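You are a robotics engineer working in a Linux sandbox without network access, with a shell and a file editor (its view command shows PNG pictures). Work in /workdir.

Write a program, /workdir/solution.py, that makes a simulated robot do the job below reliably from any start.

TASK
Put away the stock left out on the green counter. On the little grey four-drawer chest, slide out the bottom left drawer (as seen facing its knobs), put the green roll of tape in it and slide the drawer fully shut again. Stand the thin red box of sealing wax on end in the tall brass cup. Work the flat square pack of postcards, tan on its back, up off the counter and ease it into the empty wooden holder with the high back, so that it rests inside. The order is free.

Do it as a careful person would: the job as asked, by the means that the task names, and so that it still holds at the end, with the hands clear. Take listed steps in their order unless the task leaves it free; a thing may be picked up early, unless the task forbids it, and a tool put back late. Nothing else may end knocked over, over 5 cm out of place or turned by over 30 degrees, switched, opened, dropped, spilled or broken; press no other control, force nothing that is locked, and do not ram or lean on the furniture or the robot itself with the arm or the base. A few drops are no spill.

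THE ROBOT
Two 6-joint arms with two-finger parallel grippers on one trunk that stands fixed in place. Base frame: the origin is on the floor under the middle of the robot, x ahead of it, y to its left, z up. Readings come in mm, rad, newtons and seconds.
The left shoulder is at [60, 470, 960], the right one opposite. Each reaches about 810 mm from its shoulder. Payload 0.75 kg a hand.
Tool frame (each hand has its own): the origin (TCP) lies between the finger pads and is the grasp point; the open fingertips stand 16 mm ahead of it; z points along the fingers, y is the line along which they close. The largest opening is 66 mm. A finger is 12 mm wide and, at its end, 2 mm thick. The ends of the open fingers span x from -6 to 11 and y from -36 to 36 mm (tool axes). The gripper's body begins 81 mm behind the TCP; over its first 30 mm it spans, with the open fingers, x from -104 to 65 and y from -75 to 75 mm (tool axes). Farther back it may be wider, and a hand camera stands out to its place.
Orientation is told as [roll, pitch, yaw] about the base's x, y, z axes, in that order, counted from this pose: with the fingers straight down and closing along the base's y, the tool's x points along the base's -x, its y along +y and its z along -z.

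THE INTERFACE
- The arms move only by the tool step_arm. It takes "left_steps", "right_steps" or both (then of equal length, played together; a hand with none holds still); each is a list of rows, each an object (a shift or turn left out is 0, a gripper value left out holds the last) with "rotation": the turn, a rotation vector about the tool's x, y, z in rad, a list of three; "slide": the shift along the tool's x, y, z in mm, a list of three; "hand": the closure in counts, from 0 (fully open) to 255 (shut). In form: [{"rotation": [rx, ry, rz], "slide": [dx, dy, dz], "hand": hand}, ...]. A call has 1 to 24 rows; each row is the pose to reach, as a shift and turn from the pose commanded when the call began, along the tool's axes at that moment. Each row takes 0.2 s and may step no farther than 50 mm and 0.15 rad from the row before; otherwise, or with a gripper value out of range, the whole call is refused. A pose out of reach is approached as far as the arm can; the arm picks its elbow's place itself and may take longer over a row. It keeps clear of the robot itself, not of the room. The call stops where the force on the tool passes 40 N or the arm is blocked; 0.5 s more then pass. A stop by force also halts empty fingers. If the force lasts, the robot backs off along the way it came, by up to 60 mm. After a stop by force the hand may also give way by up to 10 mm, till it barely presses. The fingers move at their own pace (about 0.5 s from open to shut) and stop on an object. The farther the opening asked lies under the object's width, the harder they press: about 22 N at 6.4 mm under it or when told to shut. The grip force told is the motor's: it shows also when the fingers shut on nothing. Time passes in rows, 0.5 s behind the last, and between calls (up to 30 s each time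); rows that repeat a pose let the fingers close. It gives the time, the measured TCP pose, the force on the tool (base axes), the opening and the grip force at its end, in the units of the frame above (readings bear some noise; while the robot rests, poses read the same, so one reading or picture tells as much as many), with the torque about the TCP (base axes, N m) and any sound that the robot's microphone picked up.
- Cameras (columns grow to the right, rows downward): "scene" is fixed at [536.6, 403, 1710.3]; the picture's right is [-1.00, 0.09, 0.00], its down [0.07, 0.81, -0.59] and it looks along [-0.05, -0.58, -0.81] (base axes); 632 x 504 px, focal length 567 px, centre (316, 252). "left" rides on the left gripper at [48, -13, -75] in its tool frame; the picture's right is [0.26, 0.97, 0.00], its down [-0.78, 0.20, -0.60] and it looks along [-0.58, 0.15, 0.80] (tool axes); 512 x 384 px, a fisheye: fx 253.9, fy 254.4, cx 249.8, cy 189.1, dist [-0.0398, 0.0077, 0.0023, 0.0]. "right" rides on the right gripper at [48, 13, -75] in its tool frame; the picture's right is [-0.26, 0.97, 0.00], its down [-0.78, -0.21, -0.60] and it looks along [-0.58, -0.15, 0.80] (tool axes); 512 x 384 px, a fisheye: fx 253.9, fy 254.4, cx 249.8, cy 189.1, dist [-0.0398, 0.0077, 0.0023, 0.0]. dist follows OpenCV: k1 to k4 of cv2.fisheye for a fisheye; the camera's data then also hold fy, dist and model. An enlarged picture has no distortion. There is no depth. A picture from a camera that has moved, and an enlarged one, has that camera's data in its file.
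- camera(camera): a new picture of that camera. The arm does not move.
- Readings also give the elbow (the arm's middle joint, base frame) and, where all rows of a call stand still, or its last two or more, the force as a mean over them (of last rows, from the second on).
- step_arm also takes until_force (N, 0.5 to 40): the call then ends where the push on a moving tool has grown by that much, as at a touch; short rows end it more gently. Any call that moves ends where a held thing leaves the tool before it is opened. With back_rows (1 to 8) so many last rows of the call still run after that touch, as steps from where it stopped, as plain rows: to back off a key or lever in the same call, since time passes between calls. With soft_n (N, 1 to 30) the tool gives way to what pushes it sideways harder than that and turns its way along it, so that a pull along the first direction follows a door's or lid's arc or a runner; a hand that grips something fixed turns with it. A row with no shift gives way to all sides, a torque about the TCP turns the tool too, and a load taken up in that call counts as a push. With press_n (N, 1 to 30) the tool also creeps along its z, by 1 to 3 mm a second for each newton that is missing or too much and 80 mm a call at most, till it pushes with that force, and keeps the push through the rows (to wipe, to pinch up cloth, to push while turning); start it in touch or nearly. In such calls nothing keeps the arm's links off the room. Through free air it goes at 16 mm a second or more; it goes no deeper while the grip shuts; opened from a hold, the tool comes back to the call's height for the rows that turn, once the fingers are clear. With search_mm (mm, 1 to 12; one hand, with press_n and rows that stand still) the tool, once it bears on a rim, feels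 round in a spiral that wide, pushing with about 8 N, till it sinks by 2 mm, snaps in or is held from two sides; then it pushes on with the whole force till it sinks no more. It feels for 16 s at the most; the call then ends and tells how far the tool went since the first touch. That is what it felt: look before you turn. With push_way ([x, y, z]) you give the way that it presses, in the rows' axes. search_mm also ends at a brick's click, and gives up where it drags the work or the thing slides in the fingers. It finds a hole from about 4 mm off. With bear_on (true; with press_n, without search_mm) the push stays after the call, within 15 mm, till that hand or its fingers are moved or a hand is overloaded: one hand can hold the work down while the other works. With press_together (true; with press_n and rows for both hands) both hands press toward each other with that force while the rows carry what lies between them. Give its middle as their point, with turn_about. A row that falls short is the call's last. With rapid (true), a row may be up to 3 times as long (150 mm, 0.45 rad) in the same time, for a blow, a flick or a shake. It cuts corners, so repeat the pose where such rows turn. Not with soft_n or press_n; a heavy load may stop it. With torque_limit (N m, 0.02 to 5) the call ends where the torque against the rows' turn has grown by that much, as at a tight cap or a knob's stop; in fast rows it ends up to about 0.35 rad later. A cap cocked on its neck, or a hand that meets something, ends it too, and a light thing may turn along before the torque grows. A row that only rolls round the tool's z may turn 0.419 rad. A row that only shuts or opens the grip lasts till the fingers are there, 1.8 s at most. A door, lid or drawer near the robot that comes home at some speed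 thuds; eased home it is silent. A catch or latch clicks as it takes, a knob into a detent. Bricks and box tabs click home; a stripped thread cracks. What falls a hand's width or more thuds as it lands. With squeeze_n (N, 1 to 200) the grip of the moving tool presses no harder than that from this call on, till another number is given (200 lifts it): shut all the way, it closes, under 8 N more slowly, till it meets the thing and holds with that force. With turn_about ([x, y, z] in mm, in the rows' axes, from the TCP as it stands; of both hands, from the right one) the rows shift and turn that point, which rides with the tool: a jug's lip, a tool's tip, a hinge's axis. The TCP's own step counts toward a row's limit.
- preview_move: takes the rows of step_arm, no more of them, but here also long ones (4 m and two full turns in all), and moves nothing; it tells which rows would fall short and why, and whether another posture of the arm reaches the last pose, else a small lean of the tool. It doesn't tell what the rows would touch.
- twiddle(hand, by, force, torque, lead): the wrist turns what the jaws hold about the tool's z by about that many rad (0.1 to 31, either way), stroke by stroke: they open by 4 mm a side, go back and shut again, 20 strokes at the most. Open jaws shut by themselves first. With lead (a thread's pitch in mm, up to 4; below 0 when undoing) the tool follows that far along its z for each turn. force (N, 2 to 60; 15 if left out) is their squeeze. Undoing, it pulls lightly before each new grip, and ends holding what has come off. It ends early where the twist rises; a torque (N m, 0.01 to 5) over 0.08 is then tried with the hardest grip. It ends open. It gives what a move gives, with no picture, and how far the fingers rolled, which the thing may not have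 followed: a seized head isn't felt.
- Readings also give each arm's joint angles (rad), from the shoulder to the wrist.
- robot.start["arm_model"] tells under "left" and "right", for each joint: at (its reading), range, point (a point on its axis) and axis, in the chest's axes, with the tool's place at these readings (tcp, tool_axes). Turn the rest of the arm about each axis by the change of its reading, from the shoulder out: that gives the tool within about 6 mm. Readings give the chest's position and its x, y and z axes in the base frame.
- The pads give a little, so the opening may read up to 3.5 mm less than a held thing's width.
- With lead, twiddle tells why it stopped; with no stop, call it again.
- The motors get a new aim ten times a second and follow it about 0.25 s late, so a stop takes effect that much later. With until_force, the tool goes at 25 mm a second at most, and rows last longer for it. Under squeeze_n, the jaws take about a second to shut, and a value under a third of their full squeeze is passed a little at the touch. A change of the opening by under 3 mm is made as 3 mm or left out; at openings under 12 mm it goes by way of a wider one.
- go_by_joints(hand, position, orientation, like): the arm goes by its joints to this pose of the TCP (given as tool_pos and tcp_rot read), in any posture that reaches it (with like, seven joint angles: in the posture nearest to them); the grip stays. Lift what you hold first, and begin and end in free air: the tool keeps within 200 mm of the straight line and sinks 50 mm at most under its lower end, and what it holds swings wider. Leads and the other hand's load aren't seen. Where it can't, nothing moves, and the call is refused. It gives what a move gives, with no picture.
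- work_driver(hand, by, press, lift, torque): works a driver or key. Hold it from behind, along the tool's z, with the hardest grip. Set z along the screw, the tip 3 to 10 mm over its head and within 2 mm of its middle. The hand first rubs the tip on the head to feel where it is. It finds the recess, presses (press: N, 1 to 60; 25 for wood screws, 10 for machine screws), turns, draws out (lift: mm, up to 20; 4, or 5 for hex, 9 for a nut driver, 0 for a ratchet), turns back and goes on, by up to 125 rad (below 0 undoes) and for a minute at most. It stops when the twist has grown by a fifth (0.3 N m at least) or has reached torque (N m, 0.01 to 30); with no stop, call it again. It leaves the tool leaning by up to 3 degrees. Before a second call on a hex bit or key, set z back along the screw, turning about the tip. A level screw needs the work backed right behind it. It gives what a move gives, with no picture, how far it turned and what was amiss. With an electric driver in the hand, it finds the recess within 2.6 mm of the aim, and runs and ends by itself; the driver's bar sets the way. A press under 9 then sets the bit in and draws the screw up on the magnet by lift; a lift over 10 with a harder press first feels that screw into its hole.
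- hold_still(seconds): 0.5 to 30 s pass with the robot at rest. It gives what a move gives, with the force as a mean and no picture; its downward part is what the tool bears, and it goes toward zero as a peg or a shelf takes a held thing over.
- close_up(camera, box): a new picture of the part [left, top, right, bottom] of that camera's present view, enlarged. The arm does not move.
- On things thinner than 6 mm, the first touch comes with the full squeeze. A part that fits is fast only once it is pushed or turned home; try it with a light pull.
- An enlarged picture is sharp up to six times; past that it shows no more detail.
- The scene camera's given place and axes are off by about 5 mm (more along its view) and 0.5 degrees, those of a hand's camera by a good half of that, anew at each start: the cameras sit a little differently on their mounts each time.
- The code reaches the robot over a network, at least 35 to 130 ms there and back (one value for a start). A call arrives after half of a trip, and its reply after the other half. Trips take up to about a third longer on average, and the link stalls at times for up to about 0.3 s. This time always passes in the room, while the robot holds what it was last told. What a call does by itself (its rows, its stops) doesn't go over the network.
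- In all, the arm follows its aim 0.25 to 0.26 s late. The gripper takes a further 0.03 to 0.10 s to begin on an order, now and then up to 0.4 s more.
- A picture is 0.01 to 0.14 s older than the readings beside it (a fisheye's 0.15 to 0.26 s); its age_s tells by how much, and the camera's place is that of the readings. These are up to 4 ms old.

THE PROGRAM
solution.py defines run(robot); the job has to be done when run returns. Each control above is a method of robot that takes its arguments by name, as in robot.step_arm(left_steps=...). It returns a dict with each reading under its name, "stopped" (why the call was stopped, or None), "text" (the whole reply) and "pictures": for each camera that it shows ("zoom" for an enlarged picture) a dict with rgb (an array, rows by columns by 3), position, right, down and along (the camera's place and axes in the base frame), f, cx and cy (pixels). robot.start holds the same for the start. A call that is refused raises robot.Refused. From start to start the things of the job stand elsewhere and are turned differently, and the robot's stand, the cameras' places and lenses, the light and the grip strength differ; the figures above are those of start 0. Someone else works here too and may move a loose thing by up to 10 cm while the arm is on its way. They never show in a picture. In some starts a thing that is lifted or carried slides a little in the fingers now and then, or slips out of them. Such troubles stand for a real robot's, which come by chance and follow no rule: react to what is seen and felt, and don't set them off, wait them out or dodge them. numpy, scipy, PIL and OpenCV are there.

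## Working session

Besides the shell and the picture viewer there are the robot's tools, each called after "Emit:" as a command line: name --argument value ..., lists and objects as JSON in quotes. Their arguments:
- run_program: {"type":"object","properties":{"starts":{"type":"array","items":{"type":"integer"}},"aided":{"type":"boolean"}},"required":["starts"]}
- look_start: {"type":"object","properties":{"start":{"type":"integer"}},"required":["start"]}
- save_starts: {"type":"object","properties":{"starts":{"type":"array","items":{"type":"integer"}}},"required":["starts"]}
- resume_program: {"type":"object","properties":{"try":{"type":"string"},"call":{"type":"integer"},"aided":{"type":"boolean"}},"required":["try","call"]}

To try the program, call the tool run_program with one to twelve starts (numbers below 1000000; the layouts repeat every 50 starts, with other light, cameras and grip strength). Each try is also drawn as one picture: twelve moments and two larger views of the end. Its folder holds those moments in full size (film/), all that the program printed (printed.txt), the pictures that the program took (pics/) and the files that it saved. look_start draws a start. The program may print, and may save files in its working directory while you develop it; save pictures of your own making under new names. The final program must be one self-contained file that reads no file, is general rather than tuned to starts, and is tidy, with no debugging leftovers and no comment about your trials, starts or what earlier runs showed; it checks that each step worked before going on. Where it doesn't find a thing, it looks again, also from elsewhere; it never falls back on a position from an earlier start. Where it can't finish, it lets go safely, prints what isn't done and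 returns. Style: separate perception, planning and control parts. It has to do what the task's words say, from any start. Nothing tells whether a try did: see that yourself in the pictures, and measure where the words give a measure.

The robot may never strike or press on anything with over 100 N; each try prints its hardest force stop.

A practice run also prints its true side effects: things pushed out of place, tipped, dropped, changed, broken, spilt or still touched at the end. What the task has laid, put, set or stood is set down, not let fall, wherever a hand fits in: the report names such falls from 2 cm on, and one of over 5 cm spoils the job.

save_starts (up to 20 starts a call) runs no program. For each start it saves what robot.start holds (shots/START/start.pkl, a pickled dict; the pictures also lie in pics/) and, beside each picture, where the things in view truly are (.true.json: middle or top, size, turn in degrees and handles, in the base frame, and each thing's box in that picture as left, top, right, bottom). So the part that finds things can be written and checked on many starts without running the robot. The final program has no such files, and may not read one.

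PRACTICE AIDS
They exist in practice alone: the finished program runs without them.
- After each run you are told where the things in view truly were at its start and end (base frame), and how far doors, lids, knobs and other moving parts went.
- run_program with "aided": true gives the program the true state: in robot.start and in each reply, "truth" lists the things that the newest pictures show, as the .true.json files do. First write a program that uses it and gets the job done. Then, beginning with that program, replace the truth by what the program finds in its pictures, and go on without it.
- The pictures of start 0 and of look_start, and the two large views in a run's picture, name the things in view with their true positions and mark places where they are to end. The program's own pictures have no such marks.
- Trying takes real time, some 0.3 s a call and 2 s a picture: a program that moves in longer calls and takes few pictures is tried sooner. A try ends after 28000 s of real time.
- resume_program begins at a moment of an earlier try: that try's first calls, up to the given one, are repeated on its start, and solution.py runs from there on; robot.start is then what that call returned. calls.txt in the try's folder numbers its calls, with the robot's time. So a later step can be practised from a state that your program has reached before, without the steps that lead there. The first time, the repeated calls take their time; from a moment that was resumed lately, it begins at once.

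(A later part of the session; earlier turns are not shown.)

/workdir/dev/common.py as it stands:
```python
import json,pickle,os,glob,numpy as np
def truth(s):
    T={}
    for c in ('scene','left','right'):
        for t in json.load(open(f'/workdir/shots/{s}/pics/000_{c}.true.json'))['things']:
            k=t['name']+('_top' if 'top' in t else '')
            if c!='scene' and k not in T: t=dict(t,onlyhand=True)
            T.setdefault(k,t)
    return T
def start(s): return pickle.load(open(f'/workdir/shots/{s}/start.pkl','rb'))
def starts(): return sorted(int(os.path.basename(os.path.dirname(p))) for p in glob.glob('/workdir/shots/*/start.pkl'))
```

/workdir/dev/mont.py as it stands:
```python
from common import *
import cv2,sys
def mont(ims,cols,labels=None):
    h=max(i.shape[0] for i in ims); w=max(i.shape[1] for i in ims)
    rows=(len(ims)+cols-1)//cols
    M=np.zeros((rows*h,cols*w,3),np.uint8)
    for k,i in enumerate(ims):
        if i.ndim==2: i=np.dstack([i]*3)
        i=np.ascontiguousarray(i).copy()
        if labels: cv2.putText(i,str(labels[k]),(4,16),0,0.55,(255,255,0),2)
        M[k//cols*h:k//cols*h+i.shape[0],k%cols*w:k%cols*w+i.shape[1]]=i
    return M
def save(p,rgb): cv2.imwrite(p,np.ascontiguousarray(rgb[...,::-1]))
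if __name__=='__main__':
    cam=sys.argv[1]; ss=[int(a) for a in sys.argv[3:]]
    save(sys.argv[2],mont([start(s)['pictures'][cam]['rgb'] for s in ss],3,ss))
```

View /tmp/a.png

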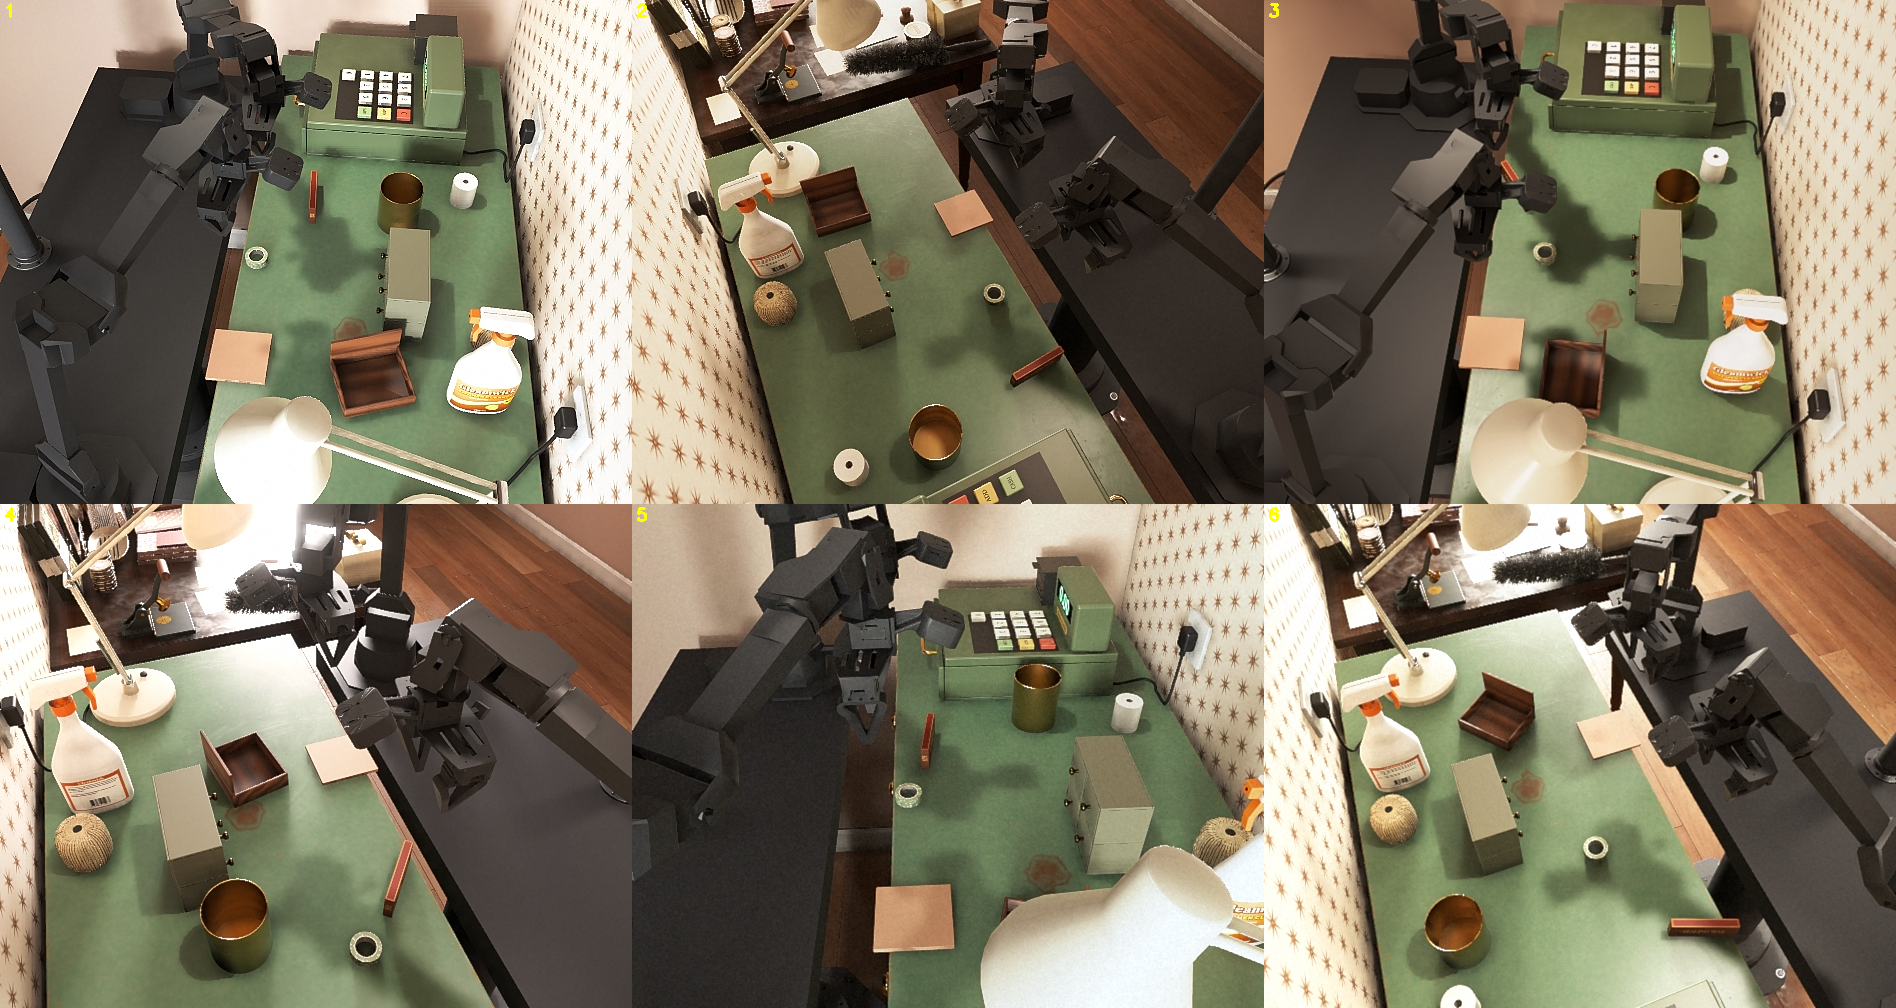

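View /tmp/b.png

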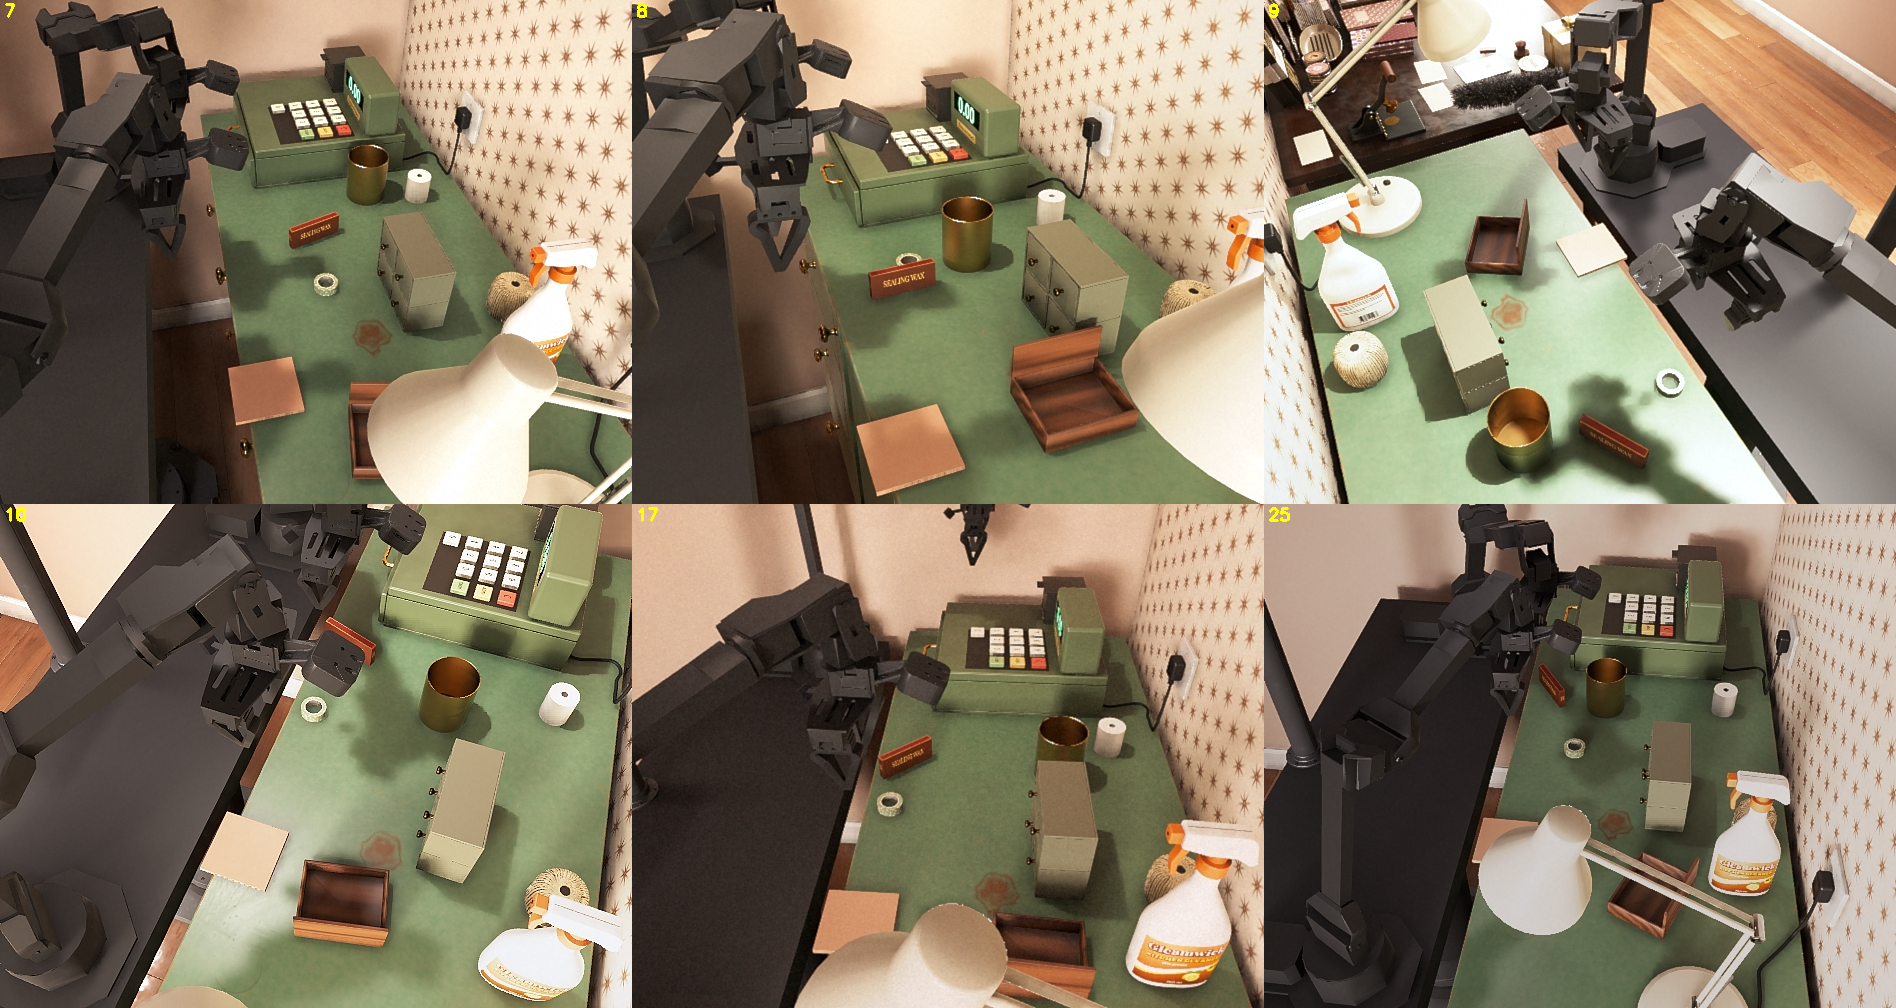

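```bash
cd /workdir/dev; python3 mont.py right /tmp/a.png 1 2 3 4 5 6 7 8 9; python3 mont.py left /tmp/b.png 1 2 3 4 5 6 7 8 9; python3 -c "
from common import *
for s in starts()[:50]:
    T=truth(s)
    c=T.get('brass cup') or T.get('brass cup_top')
    ch=T.get('small drawer chest')
    print(s, c and c.get('centre',c.get('top')), [ (k,T[k]['centre'],T[k]['yaw']) for k in ('spray bottle','desk lamp') if k in T], T['postcard pack']['centre'],T.get('add key',{}).get('centre'))
"
```

```text
0 [709.0, 109.0, 864.0] [] [362.0, -209.0, 863.0] [593.0, 347.0, 965.0]
1 [536.0, 139.0, 910.0] [] [262.0, -209.0, 863.0] [493.0, 347.0, 965.0]
2 [574.0, 230.0, 910.0] [] [312.0, -209.0, 863.0] [543.0, 347.0, 965.0]
3 [585.0, 143.0, 910.0] [] [262.0, -159.0, 863.0] [493.0, 397.0, 965.0]
4 [519.0, 82.0, 910.0] [('spray bottle', [680.0, -250.0, 995.0], 0.0)] [262.0, -209.0, 863.0] None
5 [548.0, 236.0, 910.0] [] [312.0, -209.0, 863.0] [543.0, 347.0, 965.0]
6 [695.0, 58.0, 864.0] [] [312.0, -259.0, 863.0] None
7 [662.0, 243.0, 864.0] [] [362.0, -209.0, 863.0] [593.0, 347.0, 965.0]
8 [575.0, 146.0, 910.0] [] [362.0, -209.0, 863.0] [593.0, 347.0, 965.0]
9 [527.0, 40.0, 910.0] [] [262.0, -259.0, 863.0] [493.0, 297.0, 965.0]
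10 [486.0, 97.0, 910.0] [] [262.0, -259.0, 863.0] [493.0, 297.0, 965.0]
11 None [] [312.0, -209.0, 863.0] None
12 [525.0, 246.0, 910.0] [] [262.0, -159.0, 863.0] [493.0, 397.0, 965.0]
13 [581.0, 97.0, 910.0] [] [312.0, -209.0, 863.0] [543.0, 347.0, 965.0]
14 [615.0, 167.0, 910.0] [] [312.0, -209.0, 863.0] [543.0, 347.0, 965.0]
15 [675.0, 136.0, 864.0] [] [362.0, -209.0, 863.0] [593.0, 347.0, 965.0]
16 [431.0, 69.0, 910.0] [] [262.0, -159.0, 863.0] [493.0, 397.0, 965.0]
17 [568.0, 82.0, 864.0] [] [262.0, -259.0, 863.0] None
18 [513.0, 78.0, 910.0] [] [362.0, -209.0, 863.0] [593.0, 347.0, 965.0]
19 [688.0, 167.0, 910.0] [] [312.0, -159.0, 863.0] None
20 [552.0, 139.0, 910.0] [] [312.0, -209.0, 863.0] [543.0, 347.0, 965.0]
21 [488.0, 232.0, 910.0] [] [262.0, -159.0, 863.0] [493.0, 397.0, 965.0]
22 [615.0, 136.0, 910.0] [] [312.0, -209.0, 863.0] [543.0, 347.0, 965.0]
23 [529.0, 121.0, 910.0] [] [312.0, -259.0, 863.0] [543.0, 297.0, 965.0]
24 [517.0, 229.0, 910.0] [] [262.0, -159.0, 863.0] [493.0, 397.0, 965.0]
25 [411.0, 194.0, 910.0] [] [262.0, -209.0, 863.0] [493.0, 347.0, 965.0]
26 [534.0, 148.0, 910.0] [] [312.0, -209.0, 863.0] [543.0, 347.0, 965.0]
27 [520.0, 226.0, 910.0] [] [262.0, -209.0, 863.0] [493.0, 347.0, 965.0]
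28 [593.0, 77.0, 910.0] [('spray bottle', [680.0, -250.0, 995.0], 0.0)] [262.0, -209.0, 863.0] None
29 [547.0, 208.0, 910.0] [] [262.0, -209.0, 863.0] [493.0, 347.0, 965.0]
30 [601.0, 148.0, 910.0] [] [262.0, -159.0, 863.0] None
31 [544.0, 149.0, 910.0] [] [262.0, -159.0, 863.0] [493.0, 397.0, 965.0]
32 [495.0, 129.0, 910.0] [] [262.0, -159.0, 863.0] None
33 [605.0, 161.0, 910.0] [] [262.0, -159.0, 863.0] [493.0, 397.0, 965.0]
34 None [] [312.0, -159.0, 863.0] [543.0, 397.0, 965.0]
35 [547.0, 180.0, 910.0] [] [362.0, -259.0, 863.0] [593.0, 297.0, 965.0]
36 [586.0, 190.0, 910.0] [] [312.0, -159.0, 863.0] None
37 [582.0, 236.0, 910.0] [] [312.0, -159.0, 863.0] [543.0, 397.0, 965.0]
38 [570.0, 224.0, 910.0] [] [312.0, -209.0, 863.0] [543.0, 347.0, 965.0]
39 None [] [262.0, -159.0, 863.0] [493.0, 397.0, 965.0]
40 [583.0, 147.0, 910.0] [] [312.0, -209.0, 863.0] [543.0, 347.0, 965.0]
41 [627.0, 24.0, 910.0] [] [312.0, -259.0, 863.0] [543.0, 297.0, 965.0]
42 [555.0, 203.0, 910.0] [] [262.0, -159.0, 863.0] [493.0, 397.0, 965.0]
43 [464.0, 180.0, 910.0] [] [262.0, -159.0, 863.0] [493.0, 397.0, 965.0]
44 None [] [312.0, -159.0, 863.0] [543.0, 397.0, 965.0]
45 None [] [312.0, -159.0, 863.0] [543.0, 397.0, 965.0]
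47 [523.0, 291.0, 910.0] [('desk lamp', [551.0, -460.0, 1088.0], -90.0)] [312.0, -159.0, 863.0] [543.0, 397.0, 965.0]
48 [585.0, 166.0, 910.0] [] [312.0, -159.0, 863.0] [543.0, 397.0, 965.0]
49 [514.0, 87.0, 910.0] [] [312.0, -259.0, 863.0] [543.0, 297.0, 965.0]
50 None [] [362.0, -209.0, 863.0] None
```

View /tmp/a.png

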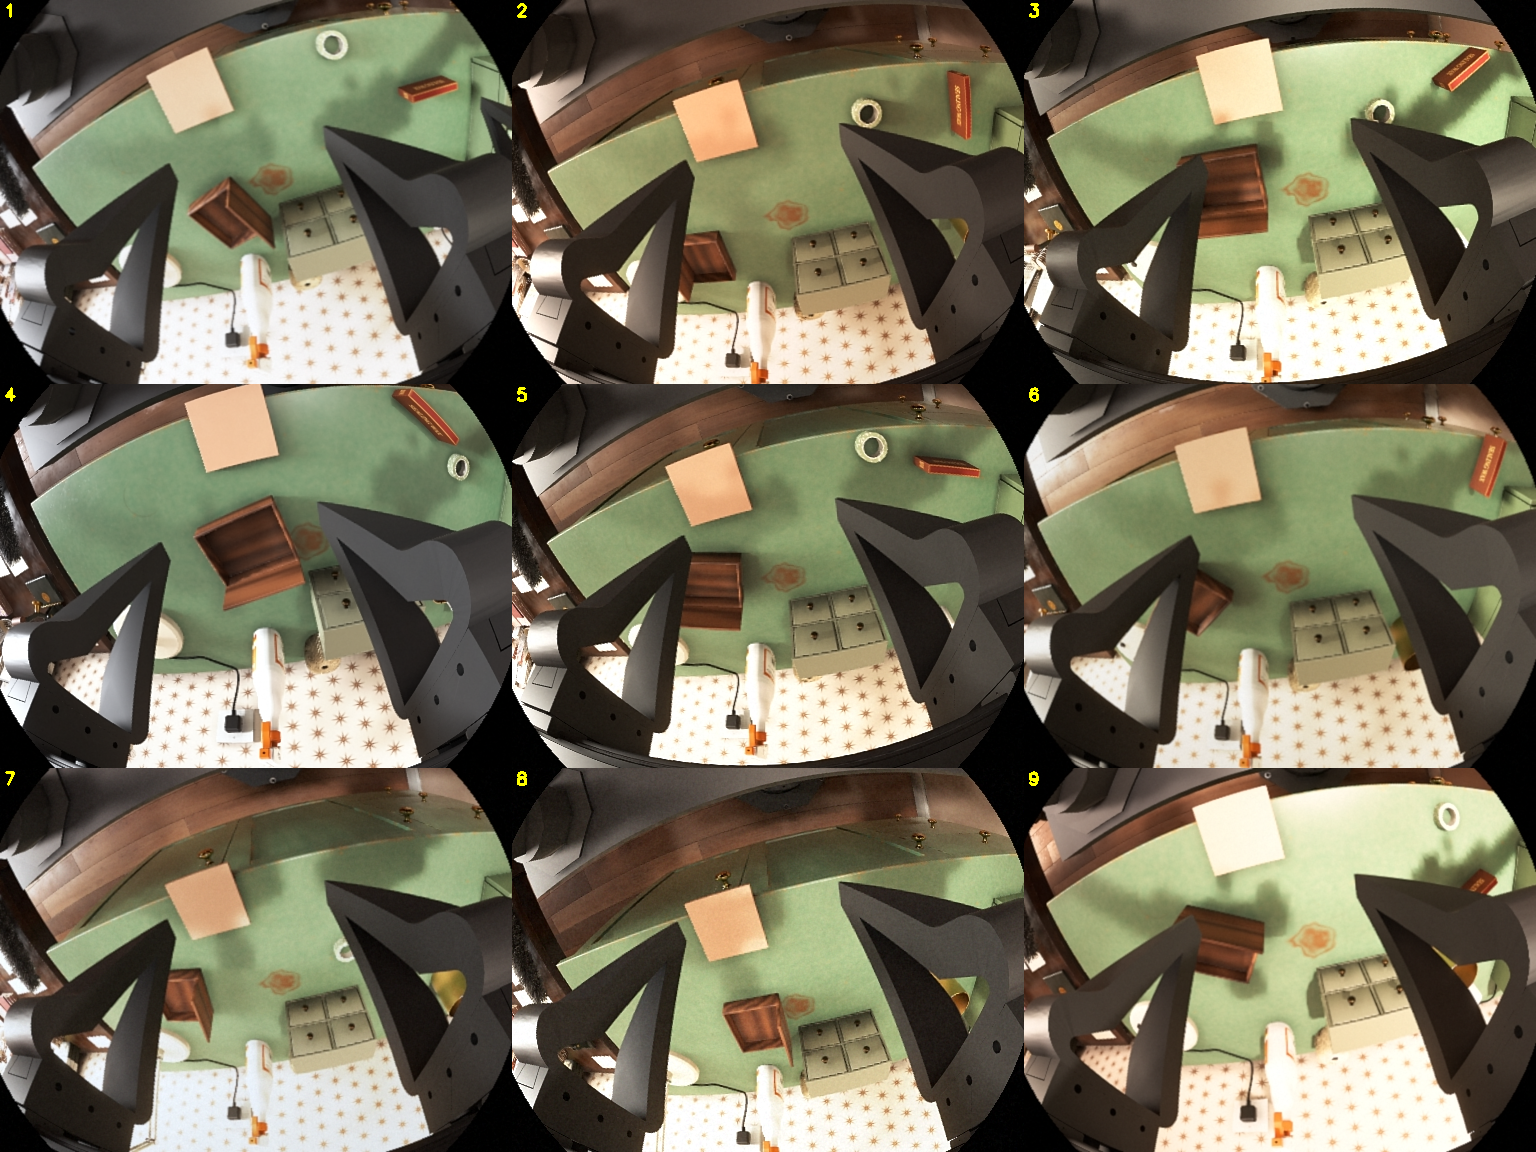

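View /tmp/b.png

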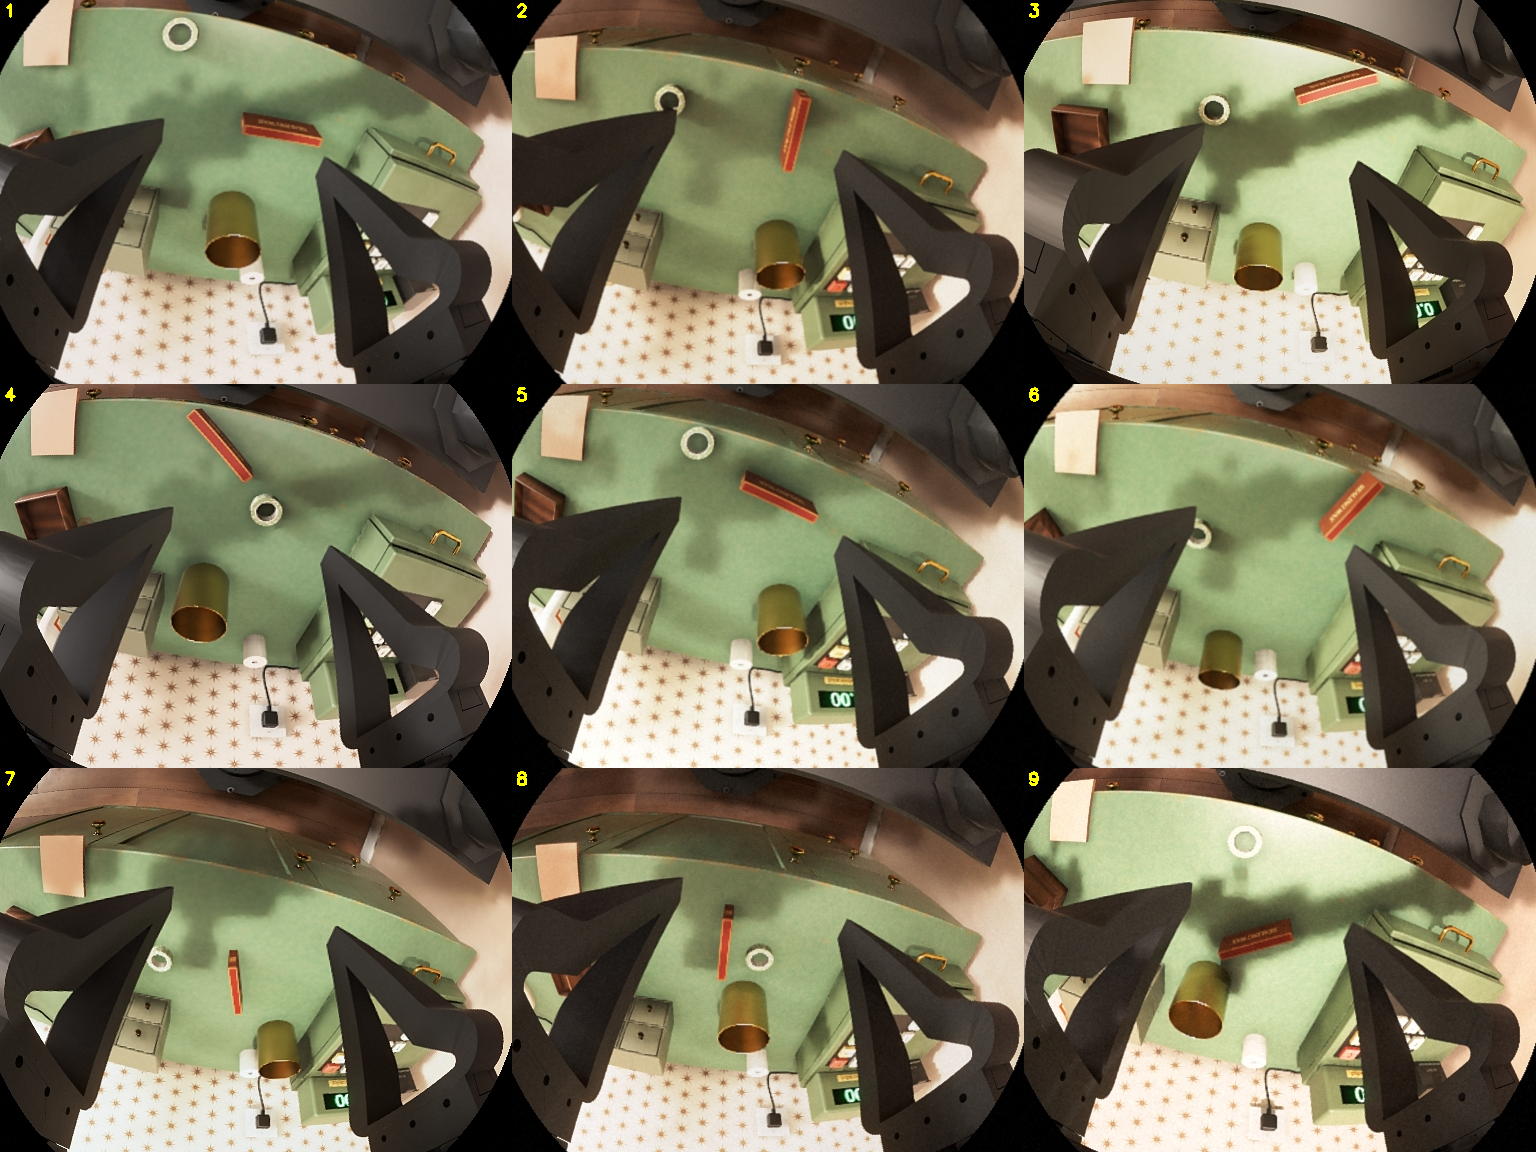

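```bash
cd /workdir; cat > solution.py <<'E'
import numpy as np, time, pickle, os, sys
def run(robot):
    print(os.getcwd(), os.listdir('.'), sys.version, os.path.exists('/workdir/dev'))
    print([a for a in dir(robot) if not a.startswith('__')])
    for box in ([170,190,290,290],[170,230,290,380],[110,370,230,480],[330,210,430,290],[290,320,410,450],[420,190,600,340],[350,0,520,160]):
        t=time.time(); r=robot.close_up(camera='scene',box=box); print(time.time()-t, r['text'][:300], {k:(v if k!='rgb' else v.shape) for k,v in r['pictures']['zoom'].items()})
    t=time.time()
    r=robot.step_arm(left_steps=[{'slide':[-30*i,0,10*i]} for i in range(1,5)])
    print(time.time()-t, r['text'], r.keys(), r['pictures'].keys())
    r=robot.preview_move(right_steps=[{'slide':[0,0,300],'rotation':[0,0.5,0]},{'slide':[0,0,400],'rotation':[0,1.5,0]}])
    print(r)
    r=robot.camera(camera='left'); print(r['text'], r.get('truth'))
    r=robot.close_up(camera='left',box=[60,150,220,330]); print(r['text'],{k:(v if k!='rgb' else v.shape) for k,v in r['pictures']['zoom'].items()}, r.get('truth'))
    r=robot.close_up(camera='left',box=[0,0,512,384]); print(r['text'],{k:(v if k!='rgb' else v.shape) for k,v in r['pictures']['zoom'].items()})
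    r=robot.hold_still(seconds=0.5); print(r['text'])
E
```

```text
(no output)
```

Emit:
run_program --starts '[0]' --aided true

```text
start 0: the program ran to its end; ended at 3 s after 13 calls; force stops 0; side effects: none; picture: runs/004_start0/film.png
truly, at the start (base frame, mm): third small drawer middle [647.0, -32.0, 888.0], slid to 0.0 (shut 0.0, open 50.0); washi tape roll middle [402.0, 2.0, 867.0], turned -132.0 degrees; third small drawer tray top [647.0, -32.0, 868.0], turned -90.0 degrees; sealing wax box middle [466.0, 113.0, 883.0], turned -99.0 degrees; brass cup top [709.0, 109.0, 864.0], turned 98.0 degrees; postcard pack middle [362.0, -209.0, 863.0], turned -90.0 degrees; postcard box top [631.0, -246.0, 865.0], turned -29.0 degrees; second small drawer middle [647.0, -108.0, 953.0], slid to 0.0 (shut 0.0, open 50.0); first small drawer middle [647.0, -32.0, 953.0], slid to 0.0 (shut 0.0, open 50.0); small drawer chest middle [650.0, -70.0, 927.0], turned -90.0 degrees; postcard box middle [631.0, -246.0, 901.0], turned -29.0 degrees; fourth small drawer middle [647.0, -108.0, 888.0], slid to 0.0 (shut 0.0, open 50.0); add key middle [593.0, 347.0, 965.0], slid to -0.0 (shut 0.0, open 3.0)
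truly, at the end (base frame, mm): third small drawer middle [647.0, -32.0, 888.0], slid to 0.0 (shut 0.0, open 50.0); washi tape roll middle [402.0, 2.0, 867.0], turned -132.0 degrees; third small drawer tray top [647.0, -32.0, 868.0], turned -90.0 degrees; sealing wax box middle [466.0, 113.0, 883.0], turned -99.0 degrees; brass cup top [709.0, 109.0, 864.0], turned 98.0 degrees; postcard pack middle [362.0, -209.0, 863.0], turned -90.0 degrees; postcard box top [631.0, -246.0, 865.0], turned -29.0 degrees; first small drawer middle [647.0, -32.0, 953.0], slid to 0.0 (shut 0.0, open 50.0); cash key middle [551.0, 347.0, 965.0], slid to -0.0 (shut 0.0, open 3.0); second small drawer middle [647.0, -108.0, 953.0], slid to 0.0 (shut 0.0, open 50.0); small drawer chest middle [650.0, -70.0, 927.0], turned -90.0 degrees; add key middle [593.0, 347.0, 965.0], slid to -0.0 (shut 0.0, open 3.0); brass cup middle [709.0, 109.0, 910.0], turned 98.0 degrees; fourth small drawer middle [647.0, -108.0, 888.0], slid to 0.0 (shut 0.0, open 50.0); six key middle [593.0, 392.0, 965.0], slid to -0.0 (shut 0.0, open 3.0); five key middle [593.0, 431.0, 965.0], slid to -0.0 (shut 0.0, open 3.0)
truly, parts that move: third small drawer slides from 0 (shut) to 50 (open) mm: 0 at the start, 0 to 0 on the way, 0 at the end; second small drawer slides from 0 (shut) to 50 (open) mm: 0 at the start, 0 to 0 on the way, 0 at the end; first small drawer slides from 0 (shut) to 50 (open) mm: 0 at the start, 0 to 0 on the way, 0 at the end; fourth small drawer slides from 0 (shut) to 50 (open) mm: 0 at the start, 0 to 0 on the way, 0 at the end; add key slides from 0 (shut) to 3 (open) mm: -0 at the start, -0 to -0 on the way, -0 at the end; clear key slides from 0 (shut) to 3 (open) mm: -0 at the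 start, -0 to -0 on the way, -0 at the end; two key slides from 0 (shut) to 3 (open) mm: -0 at the start, -0 to -0 on the way, -0 at the end; zero key slides from 0 (shut) to 3 (open) mm: -0 at the start, -0 to -0 on the way, -0 at the end
es', 'axis': [-1.0, 0.0, 0.0], 'now': 0.0, 'shut_open': [0.0, 50.0]}, {'name': 'cash key', 'centre': [551.0, 347.0, 965.0], 'handles': [[551.0, 347.0, 969.0]], 'moves': 'slides', 'axis': [0.0, 0.0, -1.0], 'now': -0.0, 'shut_open': [0.0, 3.0]}, {'name': 'second small drawer', 'centre': [647.0, -108.0, 953.0], 'handles': [[604.0, -108.0, 960.0]], 'moves': 'slides', 'axis': [-1.0, 0.0, 0.0], 'now': 0.0, 'shut_open': [0.0, 50.0]}, {'name': 'small drawer chest', 'centre': [650.0, -70.0, 927.0], 'size': [156.0, 72.0, 135.0], 'yaw': -90.0, 'tilt': 0, 'foot_top_z': [860.0, 995.0]}, {'name': 'add key', 'centre': [593.0, 347.0, 965.0], 'handles': [[593.0, 347.0, 969.0]], 'moves': 'slides', 'axis': [0.0, 0.0, -1.0], 'now': -0.0, 'shut_open': [0.0, 3.0]}, {'name': 'brass cup', 'centre': [709.0, 109.0, 910.0], 'size': [86.0, 86.0, 100.0], 'yaw': 98.0, 'tilt': 0, 'foot_top_z': [860.0, 960.0]}, {'name': 'fourth small drawer', 'centre': [647.0, -108.0, 888.0], 'handles': [[604.0, -108.0, 895.0]], 'moves': 'slides', 'axis': [-1.0, 0.0, 0.0], 'now': 0.0, 'shut_open': [0.0, 50.0]}, {'name': 'six key', 'centre': [593.0, 392.0, 965.0], 'handles': [[593.0, 392.0, 969.0]], 'moves': 'slides', 'axis': [0.0, 0.0, -1.0], 'now': -0.0, 'shut_open': [0.0, 3.0]}, {'name': 'five key', 'centre': [593.0, 431.0, 965.0], 'handles': [[593.0, 431.0, 969.0]], 'moves': 'slides', 'axis': [0.0, 0.0, -1.0], 'now': -0.0, 'shut_open': [0.0, 3.0]}]
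0.47 times; it has an f, cx and cy of its own {'position': array([ 338.4,   73.5, 1168.8]), 'right': array([-0.2576,  0.9662,  0.0053]), 'down': array([0.779 , 0.2045, 0.5928]), 'along': array([ 0.5717,  0.1569, -0.8053]), 'f': 119.4, 'cx': 255.8, 'cy': 255.8, 'age_s': 0.184, 'rgb': (512, 512, 3)}
clock: 3.3
left_tool_pos: [386.3, 86.3, 1095.0]
left_tcp_rot: [0.003, 0.005, 0.002]
left_ft_force: [-4.1, 4.9, -1.3]
left_mean force: [-4.69, 4.9, -0.83]
left_wrist_torque: [-0.2, -0.18, 0.09]
left_opening: 66.0
left_grip_force: 0.1
left_joint angles: [0.866, 0.768, 0.0, 0.237, 0.002, 2.142, 0.867]
left_elbow: [222.8, 279.1, 1133.8]
right_tool_pos: [309.8, -171.8, 1161.0]
right_tcp_rot: [-0.007, 0.009, 0.002]
right_ft_force: [-1.0, -0.1, 0.5]
right_mean force: [-0.61, -0.07, -0.46]
right_wrist_torque: [-0.02, -0.04, -0.03]
right_opening: 66.0
right_grip_force: 0.0
right_joint angles: [0.873, 0.19, 0.0, 0.979, 0.003, 1.983, 0.871]
right_elbow: [134.0, -382.1, 1243.0]
chest position: [-0.1, 0.0, 959.9]
chest axes: [[1.0, 0.0, 0.0], [0.0, 1.0, 0.0], [0.0, 0.0, 1.0]]
```

```bash
cd /workdir; ls runs runs/004_start0 runs/004_start0/*/; cut -c1-900 runs/004_start0/printed.txt | head -60 | grep -v '^left_\|^right_\|^chest'; cat runs/004_start0/calls.txt | cut -c1-200
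```

```text
runs:
004_start0

runs/004_start0:
calls.txt
film
film.png
pics
printed.txt
solution.py

runs/004_start0/film/:
00_0s.png
01_0s.png
02_0s.png
03_0s.png
04_0s.png
05_0s.png
06_3s.png
07_3s.png
08_3s.png
09_3s.png
10_3s.png
11_3s.png

runs/004_start0/pics/:
000_left.json
000_left.png
000_right.json
000_right.png
000_scene.json
000_scene.png
001_zoom.json
001_zoom.png
002_zoom.json
002_zoom.png
003_zoom.json
003_zoom.png
004_zoom.json
004_zoom.png
005_zoom.json
005_zoom.png
006_zoom.json
006_zoom.png
007_zoom.json
007_zoom.png
010_left.json
010_left.png
011_zoom.json
011_zoom.png
012_zoom.json
012_zoom.png
/workdir/runs/004_start0 ['.link', 'solution.py', 'printed.txt', 'pics'] 3.13.15 (main, Aug  5 2026, 12:25:43) [GCC 15.3.0] True
['Refused', '_answer', '_n', 'start']
0.49710988998413086 5.04 times; it has an f, cx and cy of its own {'position': array([ 536.6,  403. , 1710.3]), 'right': array([-0.9959,  0.0907,  0.    ]), 'down': array([ 0.0735,  0.8066, -0.5865]), 'along': array([-0.0532, -0.5841, -0.81  ]), 'f': 2857.3, 'cx': 749.4, 'cy': 312.5, 'age_s': 0.091, 'rgb': (504, 632, 3)}
0.3843419551849365 3.36 times; it has an f, cx and cy of its own {'position': array([ 536.6,  403. , 1710.3]), 'right': array([-0.9959,  0.0907,  0.    ]), 'down': array([ 0.0735,  0.8066, -0.5865]), 'along': array([-0.0532, -0.5841, -0.81  ]), 'f': 1904.8, 'cx': 605.0, 'cy': 73.9, 'age_s': 0.038, 'rgb': (504, 632, 3)}
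0.32538843154907227 4.58 times; it has an f, cx and cy of its own {'position': array([ 536.6,  403. , 1710.3]), 'right': array([-0.9959,  0.0907,  0.    ]), 'down': array([ 0.0735,  0.8066, -0.5865]), 'along': array([-0.0532, -0.5841, -0.81  ]), 'f': 2597.5, 'cx': 984.9, 'cy': -540.7, 'age_s': 0.042, 'rgb': (504, 632, 3)}
0.3659818172454834 6.30 times; it has an f, cx and cy of its own {'position': array([ 536.6,  403. , 1710.3]), 'right': array([-0.9959,  0.0907,  0.    ]), 'down': array([ 0.0735,  0.8066, -0.5865]), 'along': array([-0.0532, -0.5841, -0.81  ]), 'f': 3571.6, 'cx': -87.2, 'cy': 264.6, 'age_s': 0.055, 'rgb': (504, 632, 3)}
0.36929750442504883 3.88 times; it has an f, cx and cy of its own {'position': array([ 536.6,  403. , 1710.3]), 'right': array([-0.9959,  0.0907,  0.    ]), 'down': array([ 0.0735,  0.8066, -0.5865]), 'along': array([-0.0532, -0.5841, -0.81  ]), 'f': 2197.9, 'cx': 184.2, 'cy': -263.6, 'age_s': 0.059, 'rgb': (504, 632, 3)}
0.35155820846557617 3.36 times; it has an f, cx and cy of its own {'position': array([ 536.6,  403. , 1710.3]), 'right': array([-0.9959,  0.0907,  0.    ]), 'down': array([ 0.0735,  0.8066, -0.5865]), 'along': array([-0.0532, -0.5841, -0.81  ]), 'f': 1904.8, 'cx': -335.8, 'cy': 208.3, 'age_s': 0.073, 'rgb': (504, 632, 3)}
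0.4832022190093994 3.15 times; it has an f, cx and cy of its own {'position': array([ 536.6,  403. , 1710.3]), 'right': array([-0.9959,  0.0907,  0.    ]), 'down': array([ 0.0735,  0.8066, -0.5865]), 'along': array([-0.0532, -0.5841, -0.81  ]), 'f': 1785.8, 'cx': -58.8, 'cy': 793.8, 'age_s': 0.086, 'rgb': (504, 632, 3)}
0.8749473094940186 clock: 2.0
left hand out of reach, approached as far as the arm can: row 4 (row 4: joint 5 at its end (1 is at the shoulder); short by 11.0 mm and 0.0 rad)
left joints allow a turn about the tool's z of: [3.84, -2.094]
{'stopped': None, 'text': 'right hand would fall short: row 2 (row 2: joint 2 at its end (1 is at the shoulder); short by 13.0 mm and 0.122 rad; no clear posture reaches the last pose from here; it does with the tool turned by [0.017, -0.192, -0.192] rad about the base axes)', 'right hand would fall short': 'row 2 (row 2: joint 2 at its end (1 is at the shoulder); short by 13.0 mm and 0.122 rad; no clear posture reaches the last pose from here; it does with the tool turned by [0.017, -0.192, -0.192] rad about the base axes)', 'truth': [{'name': 'third small drawer', 'centre': [647.0, -32.0, 888.0], 'handles': [[604.0, -32.0, 895.0]], 'moves': 'slides', 'axis': [-1.0, 0.0, 0.0], 'now': 0.0, 'shut_open': [0.0, 50.0]}, {'name': 'washi tape roll', 'centre': [402.0, 2.0, 867.0], 'size': [44.0, 42.0, 15.0], 'yaw': -132.0, 'tilt': 0, 'foot_top_z': [860.0, 875.0]}, {'name': 'third small drawer t
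taken [{'name': 'third small drawer', 'centre': [647.0, -32.0, 888.0], 'handles': [[604.0, -32.0, 895.0]], 'moves': 'slides', 'axis': [-1.0, 0.0, 0.0], 'now': 0.0, 'shut_open': [0.0, 50.0]}, {'name': 'washi tape roll', 'centre': [402.0, 2.0, 867.0], 'size': [44.0, 42.0, 15.0], 'yaw': -132.0, 'tilt': 0, 'foot_top_z': [860.0, 875.0]}, {'name': 'third small drawer tray', 'top': [647.0, -32.0, 868.0], 'size': [60.0, 56.0], 'yaw': -90.0}, {'name': 'sealing wax box', 'centre': [466.0, 113.0, 883.0], 'size': [14.0, 108.0, 46.0], 'yaw': -99.0, 'tilt': 0, 'foot_top_z': [860.0, 906.0]}, {'name': 'brass cup', 'top': [709.0, 109.0, 864.0], 'size': [60.0, 60.0], 'yaw': 98.0}, {'name': 'postcard pack', 'centre': [362.0, -209.0, 863.0], 'size': [100.0, 7.0, 105.0], 'yaw': -90.0, 'tilt': 90, 'foot_top_z': [860.0, 867.0]}, {'name': 'postcard box', 'top': [631.0, -246.0, 865.0], 'size': [110.0, 90.0], 'ya
1.93 times; it has an f, cx and cy of its own {'position': array([ 338.4,   73.5, 1168.8]), 'right': array([-0.2578,  0.9662,  0.0053]), 'down': array([0.7789, 0.2046, 0.5928]), 'along': array([ 0.5717,  0.157 , -0.8053]), 'f': 490.1, 'cx': 564.6, 'cy': 97.4, 'age_s': 0.204, 'rgb': (512, 512, 3)} [{'name': 'third small drawer', 'centre': [647.0, -32.0, 888.0], 'handles': [[604.0, -32.0, 895.0]], 'moves': 'slides', 'axis': [-1.0, 0.0, 0.0], 'now': 0.0, 'shut_open': [0.0, 50.0]}, {'name': 'washi tape roll', 'centre': [402.0, 2.0, 867.0], 'size': [44.0, 42.0, 15.0], 'yaw': -132.0, 'tilt': 0, 'foot_top_z': [860.0, 875.0]}, {'name': 'third small drawer tray', 'top': [647.0, -32.0, 868.0], 'size': [60.0, 56.0], 'yaw': -90.0}, {'name': 'sealing wax box', 'centre': [466.0, 113.0, 883.0], 'size': [14.0, 108.0, 46.0], 'yaw': -99.0, 'tilt': 0, 'foot_top_z': [860.0, 906.0]}, {'name': 'brass cup', 't
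0.47 times; it has an f, cx and cy of its own {'position': array([ 338.4,   73.5, 1168.8]), 'right': array([-0.2576,  0.9662,  0.0053]), 'down': array([0.779 , 0.2045, 0.5928]), 'along': array([ 0.5717,  0.1569, -0.8053]), 'f': 119.4, 'cx': 255.8, 'cy': 255.8, 'age_s': 0.184, 'rgb': (512, 512, 3)}
clock: 3.3
1 0.1 s close_up
2 0.1 s close_up
3 0.2 s close_up
4 0.3 s close_up
5 0.3 s close_up
6 0.4 s close_up
7 0.5 s close_up
8 2.0 s step_arm
9 2.0 s preview_move
10 2.1 s camera
11 2.2 s close_up
12 2.2 s close_up
13 3.3 s hold_still
```

```bash
cd /workdir/dev; cat > mf.py <<'E'
import sys,cv2
from mont import *
out=sys.argv[1]; cols=int(sys.argv[2]); sc=float(sys.argv[3])
ims=[cv2.imread(p)[...,::-1] for p in sys.argv[4:]]
ims=[cv2.resize(i,None,fx=sc,fy=sc,interpolation=cv2.INTER_AREA if sc<1 else cv2.INTER_CUBIC) for i in ims]
save(out,mont(ims,cols,[os.path.basename(p)[:-4] for p in sys.argv[4:]]))
E
python3 mf.py /tmp/a.png 3 1 ../runs/004_start0/pics/0{01,02,03,04,05,06,07,11,12}_zoom.png; cat ../runs/004_start0/pics/011_zoom.json
```

```text
{"position": [338.4, 73.5, 1168.8], "right": [-0.2578, 0.9662, 0.0053], "down": [0.7789, 0.2046, 0.5928], "along": [0.5717, 0.157, -0.8053], "f": 490.1, "cx": 564.6, "cy": 97.4, "age_s": 0.204}
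```

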